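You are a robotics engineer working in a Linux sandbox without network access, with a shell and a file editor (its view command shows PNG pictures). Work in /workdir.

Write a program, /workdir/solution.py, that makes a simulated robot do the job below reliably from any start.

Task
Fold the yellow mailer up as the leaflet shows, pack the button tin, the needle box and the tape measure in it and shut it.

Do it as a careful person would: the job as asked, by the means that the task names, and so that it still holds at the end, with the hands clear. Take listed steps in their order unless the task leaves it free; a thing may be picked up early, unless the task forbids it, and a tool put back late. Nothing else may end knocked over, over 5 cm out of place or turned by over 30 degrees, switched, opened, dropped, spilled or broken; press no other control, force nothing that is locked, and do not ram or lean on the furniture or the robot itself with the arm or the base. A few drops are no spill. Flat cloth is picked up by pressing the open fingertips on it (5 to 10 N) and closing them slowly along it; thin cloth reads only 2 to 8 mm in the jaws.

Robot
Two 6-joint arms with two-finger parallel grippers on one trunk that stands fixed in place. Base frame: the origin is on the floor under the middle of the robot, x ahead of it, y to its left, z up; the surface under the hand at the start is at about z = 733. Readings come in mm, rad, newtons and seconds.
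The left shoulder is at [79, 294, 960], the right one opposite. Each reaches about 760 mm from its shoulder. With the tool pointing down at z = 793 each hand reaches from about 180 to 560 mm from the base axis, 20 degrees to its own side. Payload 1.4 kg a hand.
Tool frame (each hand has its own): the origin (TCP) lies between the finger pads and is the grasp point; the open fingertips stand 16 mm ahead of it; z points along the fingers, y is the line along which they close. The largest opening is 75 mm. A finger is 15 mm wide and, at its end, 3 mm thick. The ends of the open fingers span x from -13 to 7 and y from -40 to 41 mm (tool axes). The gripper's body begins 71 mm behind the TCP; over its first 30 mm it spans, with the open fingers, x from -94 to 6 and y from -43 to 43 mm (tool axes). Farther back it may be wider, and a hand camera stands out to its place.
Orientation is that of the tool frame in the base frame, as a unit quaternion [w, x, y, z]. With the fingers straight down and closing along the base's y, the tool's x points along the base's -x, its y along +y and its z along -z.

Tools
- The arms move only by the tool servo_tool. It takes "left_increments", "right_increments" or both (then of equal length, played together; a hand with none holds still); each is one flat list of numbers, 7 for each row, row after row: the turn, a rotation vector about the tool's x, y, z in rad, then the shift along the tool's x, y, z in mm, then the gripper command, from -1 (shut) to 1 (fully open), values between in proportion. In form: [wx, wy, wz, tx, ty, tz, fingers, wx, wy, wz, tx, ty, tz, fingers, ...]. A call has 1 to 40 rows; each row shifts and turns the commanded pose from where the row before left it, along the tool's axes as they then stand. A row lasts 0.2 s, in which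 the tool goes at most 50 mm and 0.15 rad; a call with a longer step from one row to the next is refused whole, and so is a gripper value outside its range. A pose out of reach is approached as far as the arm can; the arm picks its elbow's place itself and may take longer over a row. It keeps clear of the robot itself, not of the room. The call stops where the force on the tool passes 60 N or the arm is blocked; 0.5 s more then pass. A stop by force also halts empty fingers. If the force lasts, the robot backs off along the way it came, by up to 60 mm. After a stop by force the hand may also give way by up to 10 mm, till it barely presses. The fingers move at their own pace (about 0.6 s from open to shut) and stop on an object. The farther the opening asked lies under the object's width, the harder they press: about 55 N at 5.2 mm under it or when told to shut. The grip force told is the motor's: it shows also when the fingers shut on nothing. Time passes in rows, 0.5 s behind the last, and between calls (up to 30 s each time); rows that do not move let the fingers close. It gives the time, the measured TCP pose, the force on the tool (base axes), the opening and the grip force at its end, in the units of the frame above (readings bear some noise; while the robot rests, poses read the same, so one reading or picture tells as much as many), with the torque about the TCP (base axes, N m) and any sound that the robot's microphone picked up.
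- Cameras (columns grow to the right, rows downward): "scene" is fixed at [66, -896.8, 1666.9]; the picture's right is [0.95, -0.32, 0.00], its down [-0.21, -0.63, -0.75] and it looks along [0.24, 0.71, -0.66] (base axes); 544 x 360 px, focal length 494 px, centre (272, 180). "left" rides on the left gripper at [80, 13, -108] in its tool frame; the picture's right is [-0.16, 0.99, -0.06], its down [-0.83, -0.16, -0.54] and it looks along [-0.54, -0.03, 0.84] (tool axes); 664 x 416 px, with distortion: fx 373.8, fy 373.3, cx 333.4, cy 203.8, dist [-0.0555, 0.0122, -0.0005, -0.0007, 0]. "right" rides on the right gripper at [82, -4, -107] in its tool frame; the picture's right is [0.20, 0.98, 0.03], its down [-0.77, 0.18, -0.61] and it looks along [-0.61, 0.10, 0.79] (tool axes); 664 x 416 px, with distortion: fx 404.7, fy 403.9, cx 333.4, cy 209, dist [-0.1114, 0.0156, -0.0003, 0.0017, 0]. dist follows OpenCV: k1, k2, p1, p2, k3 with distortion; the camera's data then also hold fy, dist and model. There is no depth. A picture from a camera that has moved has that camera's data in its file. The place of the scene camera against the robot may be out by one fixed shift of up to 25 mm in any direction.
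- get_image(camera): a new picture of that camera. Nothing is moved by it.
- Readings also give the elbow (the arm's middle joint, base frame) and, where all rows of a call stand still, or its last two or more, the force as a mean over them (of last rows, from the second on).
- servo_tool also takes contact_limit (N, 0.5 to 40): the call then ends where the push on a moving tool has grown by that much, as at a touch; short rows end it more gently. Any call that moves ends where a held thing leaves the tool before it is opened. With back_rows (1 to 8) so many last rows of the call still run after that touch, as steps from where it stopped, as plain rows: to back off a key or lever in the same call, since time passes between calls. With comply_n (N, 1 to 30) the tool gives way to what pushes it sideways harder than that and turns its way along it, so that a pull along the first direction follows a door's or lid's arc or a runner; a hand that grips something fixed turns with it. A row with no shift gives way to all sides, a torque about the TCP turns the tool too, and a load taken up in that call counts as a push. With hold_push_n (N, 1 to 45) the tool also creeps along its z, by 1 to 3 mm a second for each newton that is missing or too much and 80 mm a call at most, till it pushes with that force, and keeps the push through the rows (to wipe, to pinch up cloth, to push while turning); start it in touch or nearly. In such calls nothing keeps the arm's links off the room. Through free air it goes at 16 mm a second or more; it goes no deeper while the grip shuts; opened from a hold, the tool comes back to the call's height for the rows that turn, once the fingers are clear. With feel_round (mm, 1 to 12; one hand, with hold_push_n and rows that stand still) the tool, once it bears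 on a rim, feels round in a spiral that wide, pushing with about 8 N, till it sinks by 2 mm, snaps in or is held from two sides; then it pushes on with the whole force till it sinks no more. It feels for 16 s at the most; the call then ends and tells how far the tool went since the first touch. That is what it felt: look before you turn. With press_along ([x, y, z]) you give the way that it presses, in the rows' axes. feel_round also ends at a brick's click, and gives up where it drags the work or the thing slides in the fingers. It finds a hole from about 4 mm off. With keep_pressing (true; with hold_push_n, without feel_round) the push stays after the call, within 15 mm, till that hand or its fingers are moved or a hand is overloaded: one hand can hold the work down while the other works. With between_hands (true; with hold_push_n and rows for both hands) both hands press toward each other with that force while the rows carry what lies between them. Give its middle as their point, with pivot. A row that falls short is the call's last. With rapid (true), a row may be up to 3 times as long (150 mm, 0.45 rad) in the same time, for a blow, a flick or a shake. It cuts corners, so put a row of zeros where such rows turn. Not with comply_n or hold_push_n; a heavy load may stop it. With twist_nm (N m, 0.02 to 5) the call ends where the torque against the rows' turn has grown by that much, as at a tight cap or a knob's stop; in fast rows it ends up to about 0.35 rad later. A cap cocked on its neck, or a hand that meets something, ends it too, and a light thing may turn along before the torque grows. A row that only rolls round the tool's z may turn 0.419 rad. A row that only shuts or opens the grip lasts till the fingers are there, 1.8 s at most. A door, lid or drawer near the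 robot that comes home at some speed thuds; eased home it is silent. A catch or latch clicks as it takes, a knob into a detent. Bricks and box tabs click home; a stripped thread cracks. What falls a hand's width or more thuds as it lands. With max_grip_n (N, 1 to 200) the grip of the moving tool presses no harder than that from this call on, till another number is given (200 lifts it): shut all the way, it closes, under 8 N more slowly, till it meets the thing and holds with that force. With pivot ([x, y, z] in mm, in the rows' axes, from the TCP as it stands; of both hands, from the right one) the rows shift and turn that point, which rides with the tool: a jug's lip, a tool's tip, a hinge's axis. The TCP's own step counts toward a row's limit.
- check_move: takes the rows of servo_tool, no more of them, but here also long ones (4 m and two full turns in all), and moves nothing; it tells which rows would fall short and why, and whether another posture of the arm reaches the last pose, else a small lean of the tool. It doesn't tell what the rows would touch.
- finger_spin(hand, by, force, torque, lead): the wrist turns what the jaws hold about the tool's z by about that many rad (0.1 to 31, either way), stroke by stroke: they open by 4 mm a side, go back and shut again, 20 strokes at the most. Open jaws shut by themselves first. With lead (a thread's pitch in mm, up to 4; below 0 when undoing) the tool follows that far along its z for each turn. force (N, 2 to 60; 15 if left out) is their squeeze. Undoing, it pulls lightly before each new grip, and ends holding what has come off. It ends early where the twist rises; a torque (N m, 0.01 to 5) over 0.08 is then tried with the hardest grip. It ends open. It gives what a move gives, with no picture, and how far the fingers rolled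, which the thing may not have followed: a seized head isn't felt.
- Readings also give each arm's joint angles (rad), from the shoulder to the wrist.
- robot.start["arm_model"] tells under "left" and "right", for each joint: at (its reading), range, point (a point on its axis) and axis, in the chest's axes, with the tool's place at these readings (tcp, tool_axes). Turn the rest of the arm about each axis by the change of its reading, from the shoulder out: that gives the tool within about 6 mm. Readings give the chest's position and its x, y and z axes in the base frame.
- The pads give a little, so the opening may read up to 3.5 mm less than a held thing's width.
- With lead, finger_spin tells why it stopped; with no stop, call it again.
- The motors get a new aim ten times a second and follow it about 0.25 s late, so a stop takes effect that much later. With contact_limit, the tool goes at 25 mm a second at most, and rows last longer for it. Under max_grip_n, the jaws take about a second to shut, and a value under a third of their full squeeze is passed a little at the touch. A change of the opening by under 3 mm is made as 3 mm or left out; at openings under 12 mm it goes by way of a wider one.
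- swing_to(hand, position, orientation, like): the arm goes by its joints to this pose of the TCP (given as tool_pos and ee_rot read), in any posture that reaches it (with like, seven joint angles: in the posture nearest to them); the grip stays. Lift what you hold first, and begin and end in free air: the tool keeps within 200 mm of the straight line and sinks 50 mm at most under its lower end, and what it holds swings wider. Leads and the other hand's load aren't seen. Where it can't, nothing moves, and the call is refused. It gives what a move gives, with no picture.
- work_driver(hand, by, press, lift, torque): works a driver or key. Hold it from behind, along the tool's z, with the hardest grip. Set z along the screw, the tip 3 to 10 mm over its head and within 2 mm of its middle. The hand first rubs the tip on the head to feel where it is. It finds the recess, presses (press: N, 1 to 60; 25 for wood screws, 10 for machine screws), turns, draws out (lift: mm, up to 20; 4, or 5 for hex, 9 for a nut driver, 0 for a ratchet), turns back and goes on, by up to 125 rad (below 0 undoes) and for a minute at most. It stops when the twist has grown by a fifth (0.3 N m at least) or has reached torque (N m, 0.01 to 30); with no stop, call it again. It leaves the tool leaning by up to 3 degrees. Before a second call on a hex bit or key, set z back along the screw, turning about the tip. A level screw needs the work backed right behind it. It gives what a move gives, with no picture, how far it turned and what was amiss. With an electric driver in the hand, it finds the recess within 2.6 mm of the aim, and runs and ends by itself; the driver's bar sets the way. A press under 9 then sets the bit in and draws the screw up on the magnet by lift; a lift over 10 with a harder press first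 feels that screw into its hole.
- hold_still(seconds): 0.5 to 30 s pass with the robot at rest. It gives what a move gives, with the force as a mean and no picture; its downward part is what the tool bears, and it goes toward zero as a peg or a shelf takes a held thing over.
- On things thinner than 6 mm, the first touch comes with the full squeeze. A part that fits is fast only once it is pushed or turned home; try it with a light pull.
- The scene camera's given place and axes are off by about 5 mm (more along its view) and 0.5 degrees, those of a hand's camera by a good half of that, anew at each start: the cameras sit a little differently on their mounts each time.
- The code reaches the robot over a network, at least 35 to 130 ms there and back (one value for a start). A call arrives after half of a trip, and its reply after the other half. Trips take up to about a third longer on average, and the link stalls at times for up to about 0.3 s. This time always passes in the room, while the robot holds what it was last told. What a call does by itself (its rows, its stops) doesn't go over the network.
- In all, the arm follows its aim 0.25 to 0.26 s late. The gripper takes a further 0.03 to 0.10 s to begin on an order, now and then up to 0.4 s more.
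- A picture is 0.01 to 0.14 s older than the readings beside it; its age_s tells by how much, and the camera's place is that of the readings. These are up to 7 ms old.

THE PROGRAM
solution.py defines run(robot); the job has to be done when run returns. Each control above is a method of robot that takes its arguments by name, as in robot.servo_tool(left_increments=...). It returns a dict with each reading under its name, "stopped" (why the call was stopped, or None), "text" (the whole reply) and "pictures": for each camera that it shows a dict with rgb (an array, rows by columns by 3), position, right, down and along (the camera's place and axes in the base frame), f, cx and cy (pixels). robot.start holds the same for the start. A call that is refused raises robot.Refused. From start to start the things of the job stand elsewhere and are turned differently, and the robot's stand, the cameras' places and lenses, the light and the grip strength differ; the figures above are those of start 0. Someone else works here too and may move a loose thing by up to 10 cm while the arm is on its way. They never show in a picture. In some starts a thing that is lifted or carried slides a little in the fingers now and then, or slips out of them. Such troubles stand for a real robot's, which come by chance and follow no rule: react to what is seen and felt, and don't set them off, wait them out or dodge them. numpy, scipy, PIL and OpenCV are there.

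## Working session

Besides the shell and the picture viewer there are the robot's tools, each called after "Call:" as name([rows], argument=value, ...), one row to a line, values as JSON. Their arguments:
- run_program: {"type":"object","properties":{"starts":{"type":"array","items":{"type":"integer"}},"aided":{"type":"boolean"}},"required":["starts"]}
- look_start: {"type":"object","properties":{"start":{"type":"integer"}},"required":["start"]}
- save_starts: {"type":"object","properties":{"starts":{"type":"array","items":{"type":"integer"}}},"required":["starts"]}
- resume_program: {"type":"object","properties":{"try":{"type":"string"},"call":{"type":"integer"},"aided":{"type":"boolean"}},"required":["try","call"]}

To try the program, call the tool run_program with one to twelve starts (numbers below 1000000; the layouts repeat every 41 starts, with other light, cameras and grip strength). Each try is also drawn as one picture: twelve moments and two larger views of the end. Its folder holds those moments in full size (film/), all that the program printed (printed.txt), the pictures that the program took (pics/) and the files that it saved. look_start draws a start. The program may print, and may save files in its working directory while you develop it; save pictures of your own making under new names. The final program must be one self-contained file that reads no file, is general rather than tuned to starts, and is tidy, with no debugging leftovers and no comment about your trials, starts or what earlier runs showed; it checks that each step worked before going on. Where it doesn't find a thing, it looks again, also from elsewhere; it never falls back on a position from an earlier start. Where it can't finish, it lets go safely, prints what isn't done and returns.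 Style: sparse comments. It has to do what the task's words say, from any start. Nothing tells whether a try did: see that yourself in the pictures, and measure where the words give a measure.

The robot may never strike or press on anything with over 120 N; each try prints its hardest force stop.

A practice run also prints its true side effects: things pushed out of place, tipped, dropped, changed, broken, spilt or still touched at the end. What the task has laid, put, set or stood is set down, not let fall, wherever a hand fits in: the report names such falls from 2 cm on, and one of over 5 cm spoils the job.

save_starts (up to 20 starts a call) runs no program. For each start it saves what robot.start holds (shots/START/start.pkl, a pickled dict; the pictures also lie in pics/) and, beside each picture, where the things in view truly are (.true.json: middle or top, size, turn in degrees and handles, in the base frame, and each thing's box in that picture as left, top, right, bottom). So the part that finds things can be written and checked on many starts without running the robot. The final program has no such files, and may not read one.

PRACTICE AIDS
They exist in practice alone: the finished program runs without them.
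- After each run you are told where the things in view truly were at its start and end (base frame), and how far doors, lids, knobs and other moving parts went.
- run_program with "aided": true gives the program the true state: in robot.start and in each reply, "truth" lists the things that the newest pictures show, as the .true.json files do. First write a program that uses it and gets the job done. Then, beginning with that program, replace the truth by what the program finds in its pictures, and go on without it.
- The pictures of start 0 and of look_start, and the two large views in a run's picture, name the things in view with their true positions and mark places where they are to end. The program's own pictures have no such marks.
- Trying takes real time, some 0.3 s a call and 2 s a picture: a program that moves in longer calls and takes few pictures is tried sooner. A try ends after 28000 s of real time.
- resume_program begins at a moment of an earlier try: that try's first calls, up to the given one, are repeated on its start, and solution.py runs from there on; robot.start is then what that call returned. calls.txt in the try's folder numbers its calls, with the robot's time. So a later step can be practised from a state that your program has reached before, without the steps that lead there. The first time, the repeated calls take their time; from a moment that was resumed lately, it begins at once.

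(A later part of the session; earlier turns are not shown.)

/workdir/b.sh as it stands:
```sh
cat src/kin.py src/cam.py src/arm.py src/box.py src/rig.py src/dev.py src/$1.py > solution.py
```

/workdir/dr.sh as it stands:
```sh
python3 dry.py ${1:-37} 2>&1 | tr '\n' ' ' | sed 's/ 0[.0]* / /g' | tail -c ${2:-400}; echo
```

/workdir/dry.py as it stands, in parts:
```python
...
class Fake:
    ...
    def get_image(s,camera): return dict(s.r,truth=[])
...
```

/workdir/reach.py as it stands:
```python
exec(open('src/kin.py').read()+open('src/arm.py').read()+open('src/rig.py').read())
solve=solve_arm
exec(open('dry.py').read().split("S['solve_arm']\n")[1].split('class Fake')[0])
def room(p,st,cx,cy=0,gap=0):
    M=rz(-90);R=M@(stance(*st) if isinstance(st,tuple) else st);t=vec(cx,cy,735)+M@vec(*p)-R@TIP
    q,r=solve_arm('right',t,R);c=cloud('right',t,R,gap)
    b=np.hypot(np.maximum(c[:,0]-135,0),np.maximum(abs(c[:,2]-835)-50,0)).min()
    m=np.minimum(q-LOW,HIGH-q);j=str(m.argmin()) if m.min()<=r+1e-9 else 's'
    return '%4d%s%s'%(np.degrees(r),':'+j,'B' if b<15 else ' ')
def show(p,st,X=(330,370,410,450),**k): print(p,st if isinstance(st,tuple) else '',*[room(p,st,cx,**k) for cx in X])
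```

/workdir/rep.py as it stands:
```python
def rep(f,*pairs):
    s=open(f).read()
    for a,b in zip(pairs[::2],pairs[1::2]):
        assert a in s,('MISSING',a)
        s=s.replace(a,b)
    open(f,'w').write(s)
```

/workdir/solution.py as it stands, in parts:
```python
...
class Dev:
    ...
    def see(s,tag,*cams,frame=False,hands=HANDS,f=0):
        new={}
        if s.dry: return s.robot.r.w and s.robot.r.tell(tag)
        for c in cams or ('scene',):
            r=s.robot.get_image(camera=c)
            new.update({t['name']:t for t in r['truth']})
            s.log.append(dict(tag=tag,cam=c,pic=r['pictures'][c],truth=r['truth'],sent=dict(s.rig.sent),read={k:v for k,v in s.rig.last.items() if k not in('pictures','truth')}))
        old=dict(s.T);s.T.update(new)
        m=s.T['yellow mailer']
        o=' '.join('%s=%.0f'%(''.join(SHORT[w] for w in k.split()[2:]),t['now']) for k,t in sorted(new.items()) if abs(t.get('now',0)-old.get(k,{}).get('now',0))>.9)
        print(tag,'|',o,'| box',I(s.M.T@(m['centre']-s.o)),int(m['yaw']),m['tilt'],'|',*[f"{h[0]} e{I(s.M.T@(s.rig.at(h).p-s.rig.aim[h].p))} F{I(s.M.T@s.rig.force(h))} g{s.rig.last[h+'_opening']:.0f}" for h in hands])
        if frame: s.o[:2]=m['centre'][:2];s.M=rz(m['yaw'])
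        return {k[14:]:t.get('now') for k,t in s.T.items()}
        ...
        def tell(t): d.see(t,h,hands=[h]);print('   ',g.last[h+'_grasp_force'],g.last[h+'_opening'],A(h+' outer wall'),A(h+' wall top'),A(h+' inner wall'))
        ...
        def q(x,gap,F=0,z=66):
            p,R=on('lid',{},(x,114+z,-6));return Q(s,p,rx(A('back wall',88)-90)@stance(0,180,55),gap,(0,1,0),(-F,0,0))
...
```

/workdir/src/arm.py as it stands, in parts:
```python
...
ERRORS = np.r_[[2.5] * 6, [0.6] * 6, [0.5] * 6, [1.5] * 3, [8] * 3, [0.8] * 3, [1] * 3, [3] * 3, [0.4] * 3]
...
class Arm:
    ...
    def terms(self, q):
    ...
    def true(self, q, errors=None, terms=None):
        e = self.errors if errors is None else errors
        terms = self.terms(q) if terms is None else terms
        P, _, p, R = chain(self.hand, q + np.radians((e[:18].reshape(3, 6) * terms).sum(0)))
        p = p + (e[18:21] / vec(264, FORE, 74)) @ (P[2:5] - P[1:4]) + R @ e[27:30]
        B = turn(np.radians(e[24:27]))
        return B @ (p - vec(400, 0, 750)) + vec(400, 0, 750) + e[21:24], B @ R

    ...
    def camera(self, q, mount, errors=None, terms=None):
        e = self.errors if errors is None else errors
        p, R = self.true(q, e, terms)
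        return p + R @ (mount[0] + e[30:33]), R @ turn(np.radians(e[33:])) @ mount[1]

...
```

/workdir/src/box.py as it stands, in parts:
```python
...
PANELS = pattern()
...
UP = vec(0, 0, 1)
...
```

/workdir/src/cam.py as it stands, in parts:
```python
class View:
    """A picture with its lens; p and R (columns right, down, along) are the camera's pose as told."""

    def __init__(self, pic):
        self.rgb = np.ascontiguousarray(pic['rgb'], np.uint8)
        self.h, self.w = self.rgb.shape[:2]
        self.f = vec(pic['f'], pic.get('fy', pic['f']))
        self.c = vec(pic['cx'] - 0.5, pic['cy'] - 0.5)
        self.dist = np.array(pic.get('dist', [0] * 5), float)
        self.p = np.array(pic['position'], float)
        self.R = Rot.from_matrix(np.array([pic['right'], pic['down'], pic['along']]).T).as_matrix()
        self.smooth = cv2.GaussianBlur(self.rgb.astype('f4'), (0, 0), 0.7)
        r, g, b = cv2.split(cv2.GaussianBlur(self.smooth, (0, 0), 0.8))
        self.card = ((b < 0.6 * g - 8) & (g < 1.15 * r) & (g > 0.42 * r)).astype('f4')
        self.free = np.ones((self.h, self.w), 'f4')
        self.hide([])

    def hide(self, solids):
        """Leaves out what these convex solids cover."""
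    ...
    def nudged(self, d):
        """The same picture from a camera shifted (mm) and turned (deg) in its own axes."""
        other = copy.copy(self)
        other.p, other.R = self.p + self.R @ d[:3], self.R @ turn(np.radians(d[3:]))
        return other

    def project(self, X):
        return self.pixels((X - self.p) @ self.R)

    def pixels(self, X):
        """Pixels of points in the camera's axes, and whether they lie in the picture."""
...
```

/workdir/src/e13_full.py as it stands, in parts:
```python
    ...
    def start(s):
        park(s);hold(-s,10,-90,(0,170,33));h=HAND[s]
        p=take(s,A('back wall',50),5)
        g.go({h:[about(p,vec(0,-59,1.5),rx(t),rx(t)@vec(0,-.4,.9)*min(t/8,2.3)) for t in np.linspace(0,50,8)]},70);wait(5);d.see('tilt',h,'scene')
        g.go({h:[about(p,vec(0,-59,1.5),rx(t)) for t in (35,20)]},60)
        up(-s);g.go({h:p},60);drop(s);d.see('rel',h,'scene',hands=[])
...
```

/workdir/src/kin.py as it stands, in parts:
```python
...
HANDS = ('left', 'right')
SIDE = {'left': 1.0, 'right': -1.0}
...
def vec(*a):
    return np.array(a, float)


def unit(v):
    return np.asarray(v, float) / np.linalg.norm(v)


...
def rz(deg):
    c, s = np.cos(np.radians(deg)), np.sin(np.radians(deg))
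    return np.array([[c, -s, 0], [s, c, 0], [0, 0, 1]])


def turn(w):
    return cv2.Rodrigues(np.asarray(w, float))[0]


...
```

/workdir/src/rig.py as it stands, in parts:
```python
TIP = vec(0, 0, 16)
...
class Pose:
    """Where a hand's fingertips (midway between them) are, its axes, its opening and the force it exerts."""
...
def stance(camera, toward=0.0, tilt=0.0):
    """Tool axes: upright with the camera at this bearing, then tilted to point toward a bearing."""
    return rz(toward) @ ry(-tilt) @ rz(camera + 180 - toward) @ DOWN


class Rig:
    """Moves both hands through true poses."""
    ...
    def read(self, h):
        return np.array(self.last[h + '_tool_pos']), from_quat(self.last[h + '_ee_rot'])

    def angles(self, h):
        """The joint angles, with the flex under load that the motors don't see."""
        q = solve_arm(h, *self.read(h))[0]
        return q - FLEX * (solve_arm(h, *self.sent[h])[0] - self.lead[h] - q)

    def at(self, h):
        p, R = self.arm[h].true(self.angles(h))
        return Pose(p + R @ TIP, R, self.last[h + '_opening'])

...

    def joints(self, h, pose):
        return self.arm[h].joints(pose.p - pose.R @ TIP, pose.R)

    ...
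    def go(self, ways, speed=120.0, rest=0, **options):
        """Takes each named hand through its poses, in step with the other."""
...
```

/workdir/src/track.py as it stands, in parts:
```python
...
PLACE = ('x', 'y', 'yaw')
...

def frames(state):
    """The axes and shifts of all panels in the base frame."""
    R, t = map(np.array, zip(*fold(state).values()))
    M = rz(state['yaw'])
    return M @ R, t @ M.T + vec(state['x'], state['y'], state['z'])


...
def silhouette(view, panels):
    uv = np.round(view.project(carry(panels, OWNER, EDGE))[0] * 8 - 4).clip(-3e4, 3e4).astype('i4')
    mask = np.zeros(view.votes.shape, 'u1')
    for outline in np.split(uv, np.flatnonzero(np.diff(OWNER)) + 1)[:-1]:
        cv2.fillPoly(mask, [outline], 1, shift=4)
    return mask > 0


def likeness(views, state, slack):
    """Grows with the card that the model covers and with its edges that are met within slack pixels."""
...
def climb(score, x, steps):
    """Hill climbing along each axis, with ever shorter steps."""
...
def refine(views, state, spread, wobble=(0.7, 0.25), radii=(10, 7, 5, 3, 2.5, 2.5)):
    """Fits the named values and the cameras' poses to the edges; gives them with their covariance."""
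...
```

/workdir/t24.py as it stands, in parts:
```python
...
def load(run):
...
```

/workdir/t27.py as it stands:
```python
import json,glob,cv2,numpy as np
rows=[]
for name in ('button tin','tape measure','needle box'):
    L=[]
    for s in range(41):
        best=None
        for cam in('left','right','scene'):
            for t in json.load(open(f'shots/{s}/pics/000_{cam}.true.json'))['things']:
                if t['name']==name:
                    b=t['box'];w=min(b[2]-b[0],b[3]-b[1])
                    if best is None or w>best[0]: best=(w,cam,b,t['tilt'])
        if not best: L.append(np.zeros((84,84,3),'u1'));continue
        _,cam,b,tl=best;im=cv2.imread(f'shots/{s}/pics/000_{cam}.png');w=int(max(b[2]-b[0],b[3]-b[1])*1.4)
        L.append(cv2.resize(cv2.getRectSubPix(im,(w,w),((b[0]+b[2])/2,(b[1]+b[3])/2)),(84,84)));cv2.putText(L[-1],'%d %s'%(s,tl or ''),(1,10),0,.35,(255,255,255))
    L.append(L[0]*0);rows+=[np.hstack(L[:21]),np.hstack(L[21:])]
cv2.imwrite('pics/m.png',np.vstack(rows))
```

View /workdir/pics/m.png

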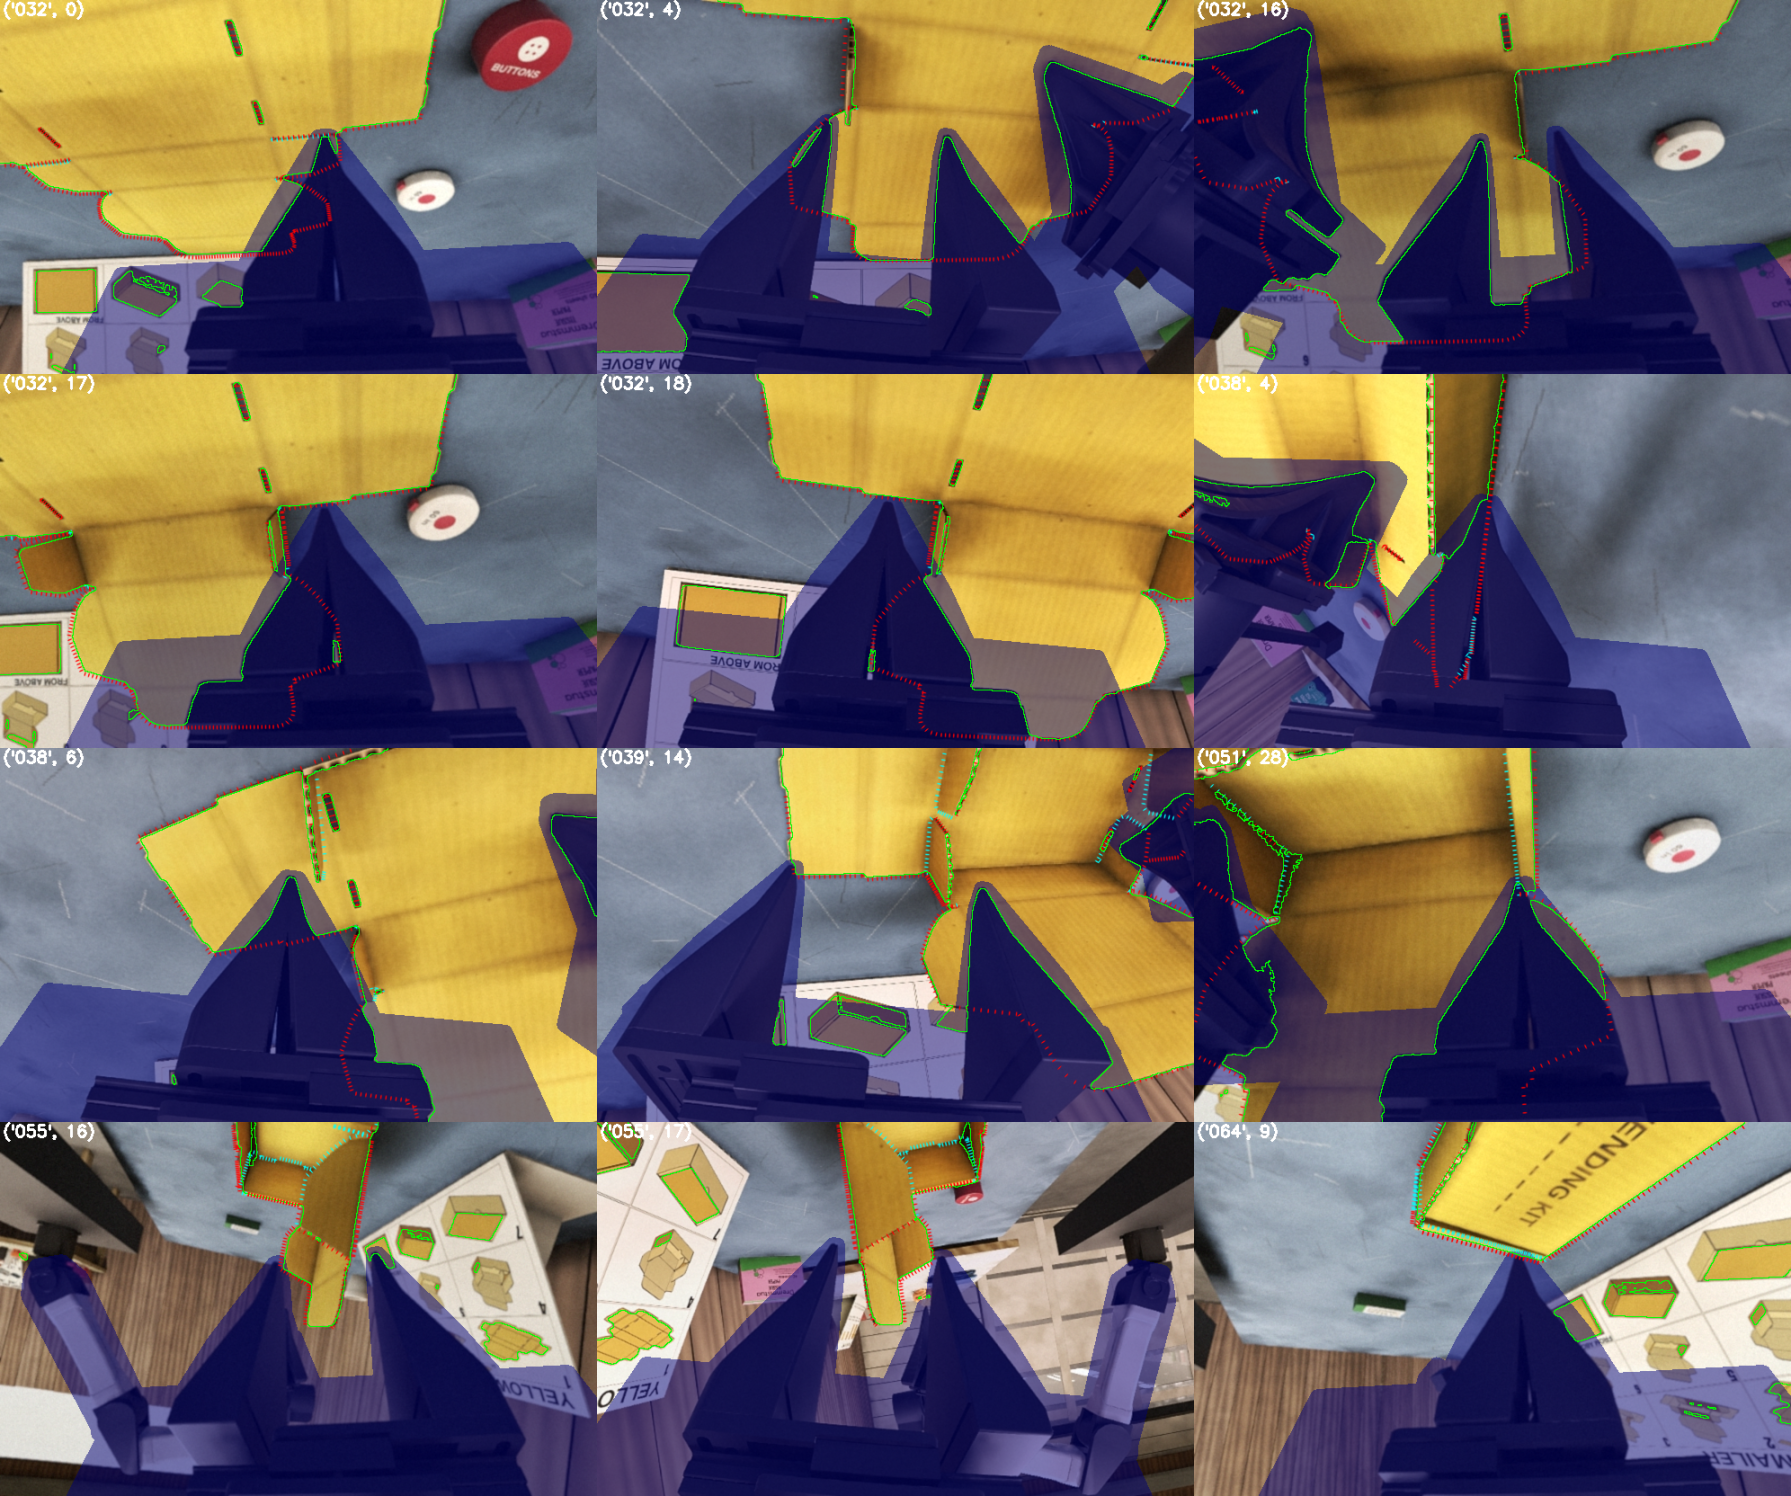

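```bash
cd /workdir && rm pics/m.png; sed -i "s/if t\['name'\]==name:/if t['name']==name and 'box' in t:/" t27.py && python3 t27.py; python3 - <<'E'
import pickle,numpy as np
np.set_printoptions(precision=2,suppress=True,linewidth=200)
D=[pickle.load(open(f'/workdir/shots/{s}/start.pkl','rb')) for s in range(41)]
for h in('left','right'): print(np.percentile([d[h+'_tool_pos']+d[h+'_ee_rot'] for d in D],[0,50,100],axis=0))
E
```

```text
[[ 248.     -6.5   932.2    -0.01   -0.      1.     -0.01]
 [ 300.    161.7   976.2     0.      0.      1.      0.  ]
 [ 386.8   480.5  1015.4     0.01    0.      1.      0.01]]
[[ 249.6  -464.8   932.4    -0.01   -0.      1.     -0.01]
 [ 309.9  -139.6   955.2     0.      0.      1.      0.  ]
 [ 395.4   -13.9  1024.2     0.01    0.      1.      0.01]]
```

View /workdir/pics/m.png

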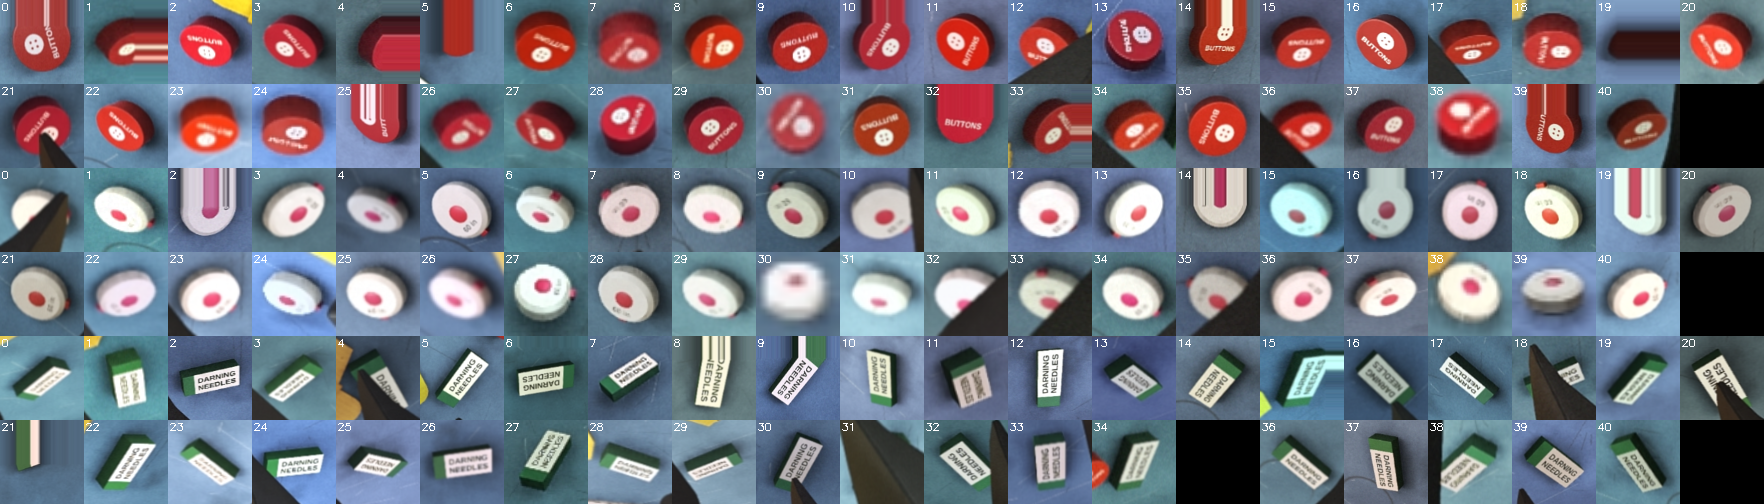

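```bash
cd /workdir && python3 - <<'E'
from rep import rep
rep('src/cam.py',"def __init__(self, pic):","def __init__(self, pic, tint=(0.5, 1.0)):",
"((b < 0.6 * g - 8) & (g < 1.15 * r) & (g > 0.42 * r))","((b < (tint[0] + 0.2) * g - 8) & (g < 1.25 * tint[1] * r) & (g > 0.5 * tint[1] * r))")
rep('src/rig.py',"""    def joints(self, h, pose):""","""    def rebase(self, h):
        p, R = self.arm[h].true(self.q[h])
        self.aim[h] = Pose(p + R @ TIP, R, self.aim[h].gap)

    def joints(self, h, pose):""")
E
cat > src/sight.py <<'E'


GRID = np.stack(np.meshgrid(np.arange(0, 1000, 4.0), np.arange(-700, 700, 4.0), 0.0, indexing='ij'), -1)[:, :, 0]


def from_above(view, layer, z):
    """A layer of a picture laid out on the grid at height z; zero where it isn't seen."""
    uv, seen = view.project(GRID + z * UP)
    return cv2.remap(layer.astype('f4') * view.free, uv.astype('f4'), None, cv2.INTER_LINEAR) * seen


def footprint(state):
    R, t = frames(state)
    cells = np.zeros(GRID.shape[:2], 'u1')
    for k, (*_, outline) in enumerate(PANELS.values()):
        cv2.fillPoly(cells, [np.round((outline @ R[k].T + t[k] - GRID[0, 0])[:, 1::-1] / 4).astype('i4')], 1)
    return cells


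def find_blank(views, z):
    votes = sum(from_above(view, 2 * view.card - 1, z) for view in views).clip(-1, 1)
    votes = cv2.copyMakeBorder(votes, 75, 75, 75, 75, cv2.BORDER_CONSTANT)
    best = []
    for yaw in range(-270, 90, 5):
        stamp = footprint(dict(x=300, y=-400, z=z, yaw=yaw))[:151, :151].astype('f4')
        _, score, _, (j, i) = cv2.minMaxLoc(cv2.matchTemplate(votes, stamp, cv2.TM_CCORR))
        best.append((score / stamp.sum(), dict(x=GRID[i, j, 0], y=GRID[i, j, 1], z=z, yaw=yaw)))
    return max(best, key=lambda b: b[0])


def fingertips(view):
    """Where the ends of the open fingers seem to lie in the tool's axes."""
    tips = []
    for side in (-39, 39):
        Y, Z = np.meshgrid(side + np.arange(-14, 14, 0.1), np.arange(30, 0, -0.1))
        uv = view.pixels((np.stack([np.full(Y.shape, 6), Y, Z], -1) - view.mount[0]) @ view.mount[1])[0]
        patch = cv2.remap(view.rgb.max(2).astype('f4'), uv.astype('f4'), None, cv2.INTER_LINEAR)
        dark = patch < (np.percentile(patch[-60:], 5) + np.median(patch)) / 2 + 1
        _, labels, stats, _ = cv2.connectedComponentsWithStats(dark.astype('u1'))
        finger = labels == 1 + stats[1:, 4].argmax()
        row = np.argmax(finger.sum(1) >= 15)
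        tips.append((6, np.average(Y[row:row + 20], weights=finger[row:row + 20] + 1e-9), Z[row, 0]))
    return tips


class Sight:
    """The hands' cameras. Pictures of the flat blank tell by how much the arms' readings are off."""

    def __init__(self, rig):
        self.rig = rig
        self.tints, self.tips = {h: [] for h in HANDS}, {h: [] for h in HANDS}
        self.fixes, self.places = [], []

    def view(self, h):
        rig = self.rig
        view = View(rig.robot.get_image(camera=h)['pictures'][h], np.median(self.tints[h] or [(0.5, 1.0)], 0))
        p, R = rig.read(h)
        view.hand, view.q, view.mount = h, rig.angles(h), (R.T @ (view.p - p), R.T @ view.R)
        for k in HANDS:
            solids = rig.arm[k].solids(rig.angles(k), rig.last[k + '_opening'])
            self.placed(view).hide(solids[:3] if k == h else solids)
        if rig.last[h + '_opening'] > 74.5:
            self.tips[h].append(fingertips(view))
        return view

    def placed(self, view):
        view.p, view.R = self.rig.arm[view.hand].camera(view.q, view.mount)
        return view

    def fix(self, view, blank):
        """Finds where a picture was taken against the flat blank."""
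        nudge = climb(lambda d: likeness([view.nudged(d * (5, 5, 5, 1, 1, 1))], blank, 0), np.zeros(6), (3, 1, 0.4))
        fit = refine([view.nudged(nudge * (5, 5, 5, 1, 1, 1))], blank, {}, (25, 4), (14, 10, 7, 5, 3, 2.5, 2.5))
        if fit.met < 60 or fit.share < 0.7:
            return False
        seen, M = fit.views[0], rz(blank['yaw'])
        noise = fit.cover + np.diag(np.repeat((0.4, 0.12), 3) ** 2)
        self.fixes.append((view.hand, view.q, view.mount, self.rig.arm[view.hand].terms(view.q), len(self.places) - 1,
                           M.T @ (seen.p - origin(blank)), M.T @ seen.R, np.linalg.inv(np.linalg.cholesky(noise))))
        r, g, b = np.median(view.smooth[::2, ::2][silhouette(seen, frames(blank)) & (view.votes != 0)], 0)
        self.tints[view.hand].append((b / g, g / r))
        return True

    def calibrate(self, blank):
        """Fits both arms' errors and the blank's places to all fixes; gives the newest place."""
        arms, n = self.rig.arm, len(ERRORS)
        tips = {h: np.median(self.tips[h], 0) for h in HANDS}

        def misses(x):
            errors, places, out, mounts = dict(zip(HANDS, (x[:n], x[n:2 * n]))), x[2 * n + 1:].reshape(-1, 3), [], {}
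            for h, q, mounts[h], terms, k, p, R, whiten in self.fixes:
                (a, A), M = arms[h].camera(q, mounts[h], errors[h], terms), rz(places[k, 2])
                D = A.T @ M @ R
                miss = whiten @ np.r_[A.T @ (M @ p + (*places[k, :2], x[2 * n]) - a),
                                      np.degrees((D - D.T)[(2, 0, 1), (1, 2, 0)]) / 2]
                out.append(miss / (1 + miss @ miss / 30) ** 0.25)
            for h, (c, _) in mounts.items():
                lean, shift = turn(np.radians(errors[h][33:])), errors[h][30:33]
                out += [1000 * (unit(lean @ (tip - c)) - unit(vec(6, y, 16) - c - shift))
                        for tip, y in zip(tips[h], (-39.5, 38.5))]
            return np.concatenate([*out, x[:2 * n] / np.tile(ERRORS, 2), (x[2 * n:] - first[2 * n:]) / 50])

        first = np.r_[arms['left'].errors, arms['right'].errors, blank['z'], np.ravel(self.places)]
        x = least_squares(misses, first, method='lm', ftol=1e-3).x
        self.left = misses(x)
        for h, errors in zip(HANDS, (x[:n], x[n:2 * n])):
            arms[h].errors = errors
            self.rig.rebase(h)
        self.places = list(x[2 * n + 1:].reshape(-1, 3))
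        return {**blank, 'z': x[2 * n], **dict(zip(PLACE, self.places[-1]))}
E
python3 - <<'E'
from rep import rep
rep('/workdir/src/track.py',"def frames(state):","def origin(state):\n    return vec(state['x'], state['y'], state['z'])\n\n\ndef frames(state):","t @ M.T + vec(state['x'], state['y'], state['z'])","t @ M.T + origin(state)")
E
cat > src/e14.py <<'E'
import pickle
SURVEY=[((140,-110,260),(-90,-90,22)),((340,-80,240),(-90,-90,20)),((330,70,220),(-90,90,0)),((140,50,230),(-90,90,5))]
CAL=[((130,-20,130),(-90,90,15)),((110,-60,120),(-135,0,0)),((130,20,170),(-110,75,30)),((115,-40,110),(-90,90,27)),((150,60,100),(-90,180,10)),((70,60,100),(-90,180,35)),((200,0,110),(-60,160,30)),((140,70,110),(-45,0,0)),((80,40,120),(0,175,25)),((120,40,200),(-10,180,35)),((110,-40,190),(-20,130,35)),((120,-50,120),(0,100,38))]
def Q(s,p,st,gap):
    m=vec(s,1,1);M=rz(-90);return Pose(vec(400,0,735)+M@(m*p),M@(m[:,None]*stance(*st)*vec(1,s,1)),gap)
def run(robot):
    g=Rig(robot);L=[]
    for i,(p,st) in enumerate(SURVEY+CAL):
        g.go({h:Q(-SIDE[h],p,st,75 if i%2==0 else 0) for h in HANDS},200,rest=2)
        if type(robot).__name__=='Fake': robot.tell(i);continue
        for h in HANDS:
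            r=robot.get_image(camera=h);L.append(dict(cam=h,pic=r['pictures'][h],truth=r.get('truth'),sent=dict(g.sent),lead=dict(g.lead),read={k:v for k,v in g.last.items() if k not in('pictures','truth')}))
    pickle.dump(L,open('log.pkl','wb'))
E
echo 'cat src/kin.py src/cam.py src/arm.py src/box.py src/rig.py src/track.py src/sight.py $(for k in $@; do echo src/$k.py; done) > solution.py' > b.sh; sh b.sh e14; sh dr.sh 37 800; sh dr.sh 4 100
```

```text
  S['run'](F);F.tell('end');print()     ~~~~~~~~^^^   File "solution.py", line 674, in run     g.go({h:Q(-SIDE[h],p,st,75 if i%2==0 else 0) for h in HANDS},200,rest=2)     ~~~~^^^^^^^^^^^^^^^^^^^^^^^^^^^^^^^^^^^^^^^^^^^^^^^^^^^^^^^^^^^^^^^^^^^^   File "solution.py", line 366, in go     self.play({h: p[1:] + p[-1:] * rest for h, p in paths.items()}, **options)     ~~~~~~~~~^^^^^^^^^^^^^^^^^^^^^^^^^^^^^^^^^^^^^^^^^^^^^^^^^^^^^^^^^^^^^^^^^   File "solution.py", line 334, in play     legs = {h: (orders[h][-1], self.command(h, pose)) for h, pose in zip(paths, poses)}                                ~~~~~~~~~~~~^^^^^^^^^   File "solution.py", line 314, in command     raise Trouble('the %s hand cannot reach %s' % (h, pose.p.round())) <run_path>.Trouble: the left hand cannot reach [278. 101. 976.] 
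each %s' % (h, pose.p.round())) <run_path>.Trouble: the right hand cannot reach [ 308. -101.  958.] 
```

```bash
cd /workdir && cat > t22.py <<'E'
exec(open('reach.py').read());exec(open('src/e14.py').read().split('def Q')[0])
for p,st in SURVEY+CAL+[((140,-80,z),(-90,-90,t)) for z in(180,220,260) for t in (0,8,15)]+[((x,y,260),(-150,180,t)) for x,y in((140,-80),(300,-80),(200,0)) for t in (10,20)]: show(p,st,X=(360,400,440))
E
python3 t22.py
```

```text
(140, -110, 260) (-90, -90, 22)  -10:3   -14:3   -21:3 
(340, -80, 240) (-90, -90, 20)   -5:3    -9:3   -15:3 
(330, 70, 220) (-90, 90, 0)    4:3    -4:3   -16:3 
(140, 50, 230) (-90, 90, 5)    7:3     0:3   -13:3 
(130, -20, 130) (-90, 90, 15)   46:3    44:3    42:3 
(110, -60, 120) (-135, 0, 0)   36:3    33:3    30:3 
(130, 20, 170) (-110, 75, 30)   48:3    48:3    47:3 
(115, -40, 110) (-90, 90, 27)   45:2    52:2    60:2 
(150, 60, 100) (-90, 180, 10)   33:3    26:3    13:s 
(70, 60, 100) (-90, 180, 35)   49:3    42:3    22:s 
(200, 0, 110) (-60, 160, 30)   52:2    53:3    49:3 
(140, 70, 110) (-45, 0, 0)   24:3    16:3    -4:3 
(80, 40, 120) (0, 175, 25)   47:3    42:3    36:3 
(120, 40, 200) (-10, 180, 35)   30:3    25:3    19:3 
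(110, -40, 190) (-20, 130, 35)   44:2    50:2    57:2 
(120, -50, 120) (0, 100, 38)   31:2    35:2    41:2 
(140, -80, 180) (-90, -90, 0)   23:3    21:3    18:3 
(140, -80, 180) (-90, -90, 8)   16:3    13:3     9:3 
(140, -80, 180) (-90, -90, 15)   10:3     6:3     0:3 
(140, -80, 220) (-90, -90, 0)   14:3    12:3     9:3 
(140, -80, 220) (-90, -90, 8)    7:3     4:3     0:3 
(140, -80, 220) (-90, -90, 15)    1:3    -2:3    -8:3 
(140, -80, 260) (-90, -90, 0)    4:3     3:3     0:3 
(140, -80, 260) (-90, -90, 8)   -1:3    -4:3   -10:3 
(140, -80, 260) (-90, -90, 15)   -7:3   -11:3   -20:3 
(140, -80, 260) (-150, 180, 10)   11:3    10:3     8:3 
(140, -80, 260) (-150, 180, 20)   15:3    15:3    13:3 
(300, -80, 260) (-150, 180, 10)    4:3     5:3     3:3 
(300, -80, 260) (-150, 180, 20)    3:3     3:3     2:3 
(200, 0, 260) (-150, 180, 10)    7:3     4:3     0:3 
(200, 0, 260) (-150, 180, 20)   10:3     7:3     2:3 
```

```bash
cd /workdir && cat > t22.py <<'E'
exec(open('reach.py').read())
for p,st in [((x,y,z),st) for x,y,z in((100,40,260),(100,70,240),(220,50,250)) for st in ((-170,160,33),(-160,150,35))]+[((x,y,z),st) for x,y,z in((250,40,260),(280,60,240)) for st in ((0,30,30),(10,20,33))]: show(p,st,X=(360,400,440))
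E
python3 t22.py
```

```text
(100, 40, 260) (-170, 160, 33)   20:5    22:5    23:5 
(100, 40, 260) (-160, 150, 35)   28:5    30:5    31:5 
(100, 70, 240) (-170, 160, 33)   22:5    23:5    24:5 
(100, 70, 240) (-160, 150, 35)   30:5    31:5    32:5 
(220, 50, 250) (-170, 160, 33)   25:3    23:3    20:3 
(220, 50, 250) (-160, 150, 35)   33:3    32:3    29:3 
(250, 40, 260) (0, 30, 30)   13:3    12:3    10:3 
(250, 40, 260) (10, 20, 33)    7:3     6:3     2:3 
(280, 60, 240) (0, 30, 30)   21:3    20:3    17:3 
(280, 60, 240) (10, 20, 33)   15:3    13:3    10:3 
```

```bash
cd /workdir && python3 - <<'E'
s=open('src/e14.py').read().split('\n')
s[1]="SURVEY=[((140,-90,170),(-90,0,0)),((110,50,260),(-170,160,33)),((290,0,250),(-165,155,35)),((310,-80,170),(-90,0,0)),((230,60,240),(0,30,30))]"
open('src/e14.py','w').write('\n'.join(s).replace("((140,70,110),(-45,0,0))","((140,20,110),(-45,0,0))"))
E
sh b.sh e14; sh dr.sh 37 800; sh dr.sh 4 100
```

```text
0 ; 1 ; 2 ; 3 ; 4 ; 5 ; 6 ; 7 ; 8 ; 9 ; 10 ; 11 ; 12 ; 13 ; 14 ; 15 ; 16 ; end ;  
0 ; 1 ; 2 ; 3 ; 4 ; 5 ; 6 ; 7 ; 8 ; 9 ; 10 ; 11 ; 12 ; 13 ; 14 ; 15 ; 16 ; end ;  
```

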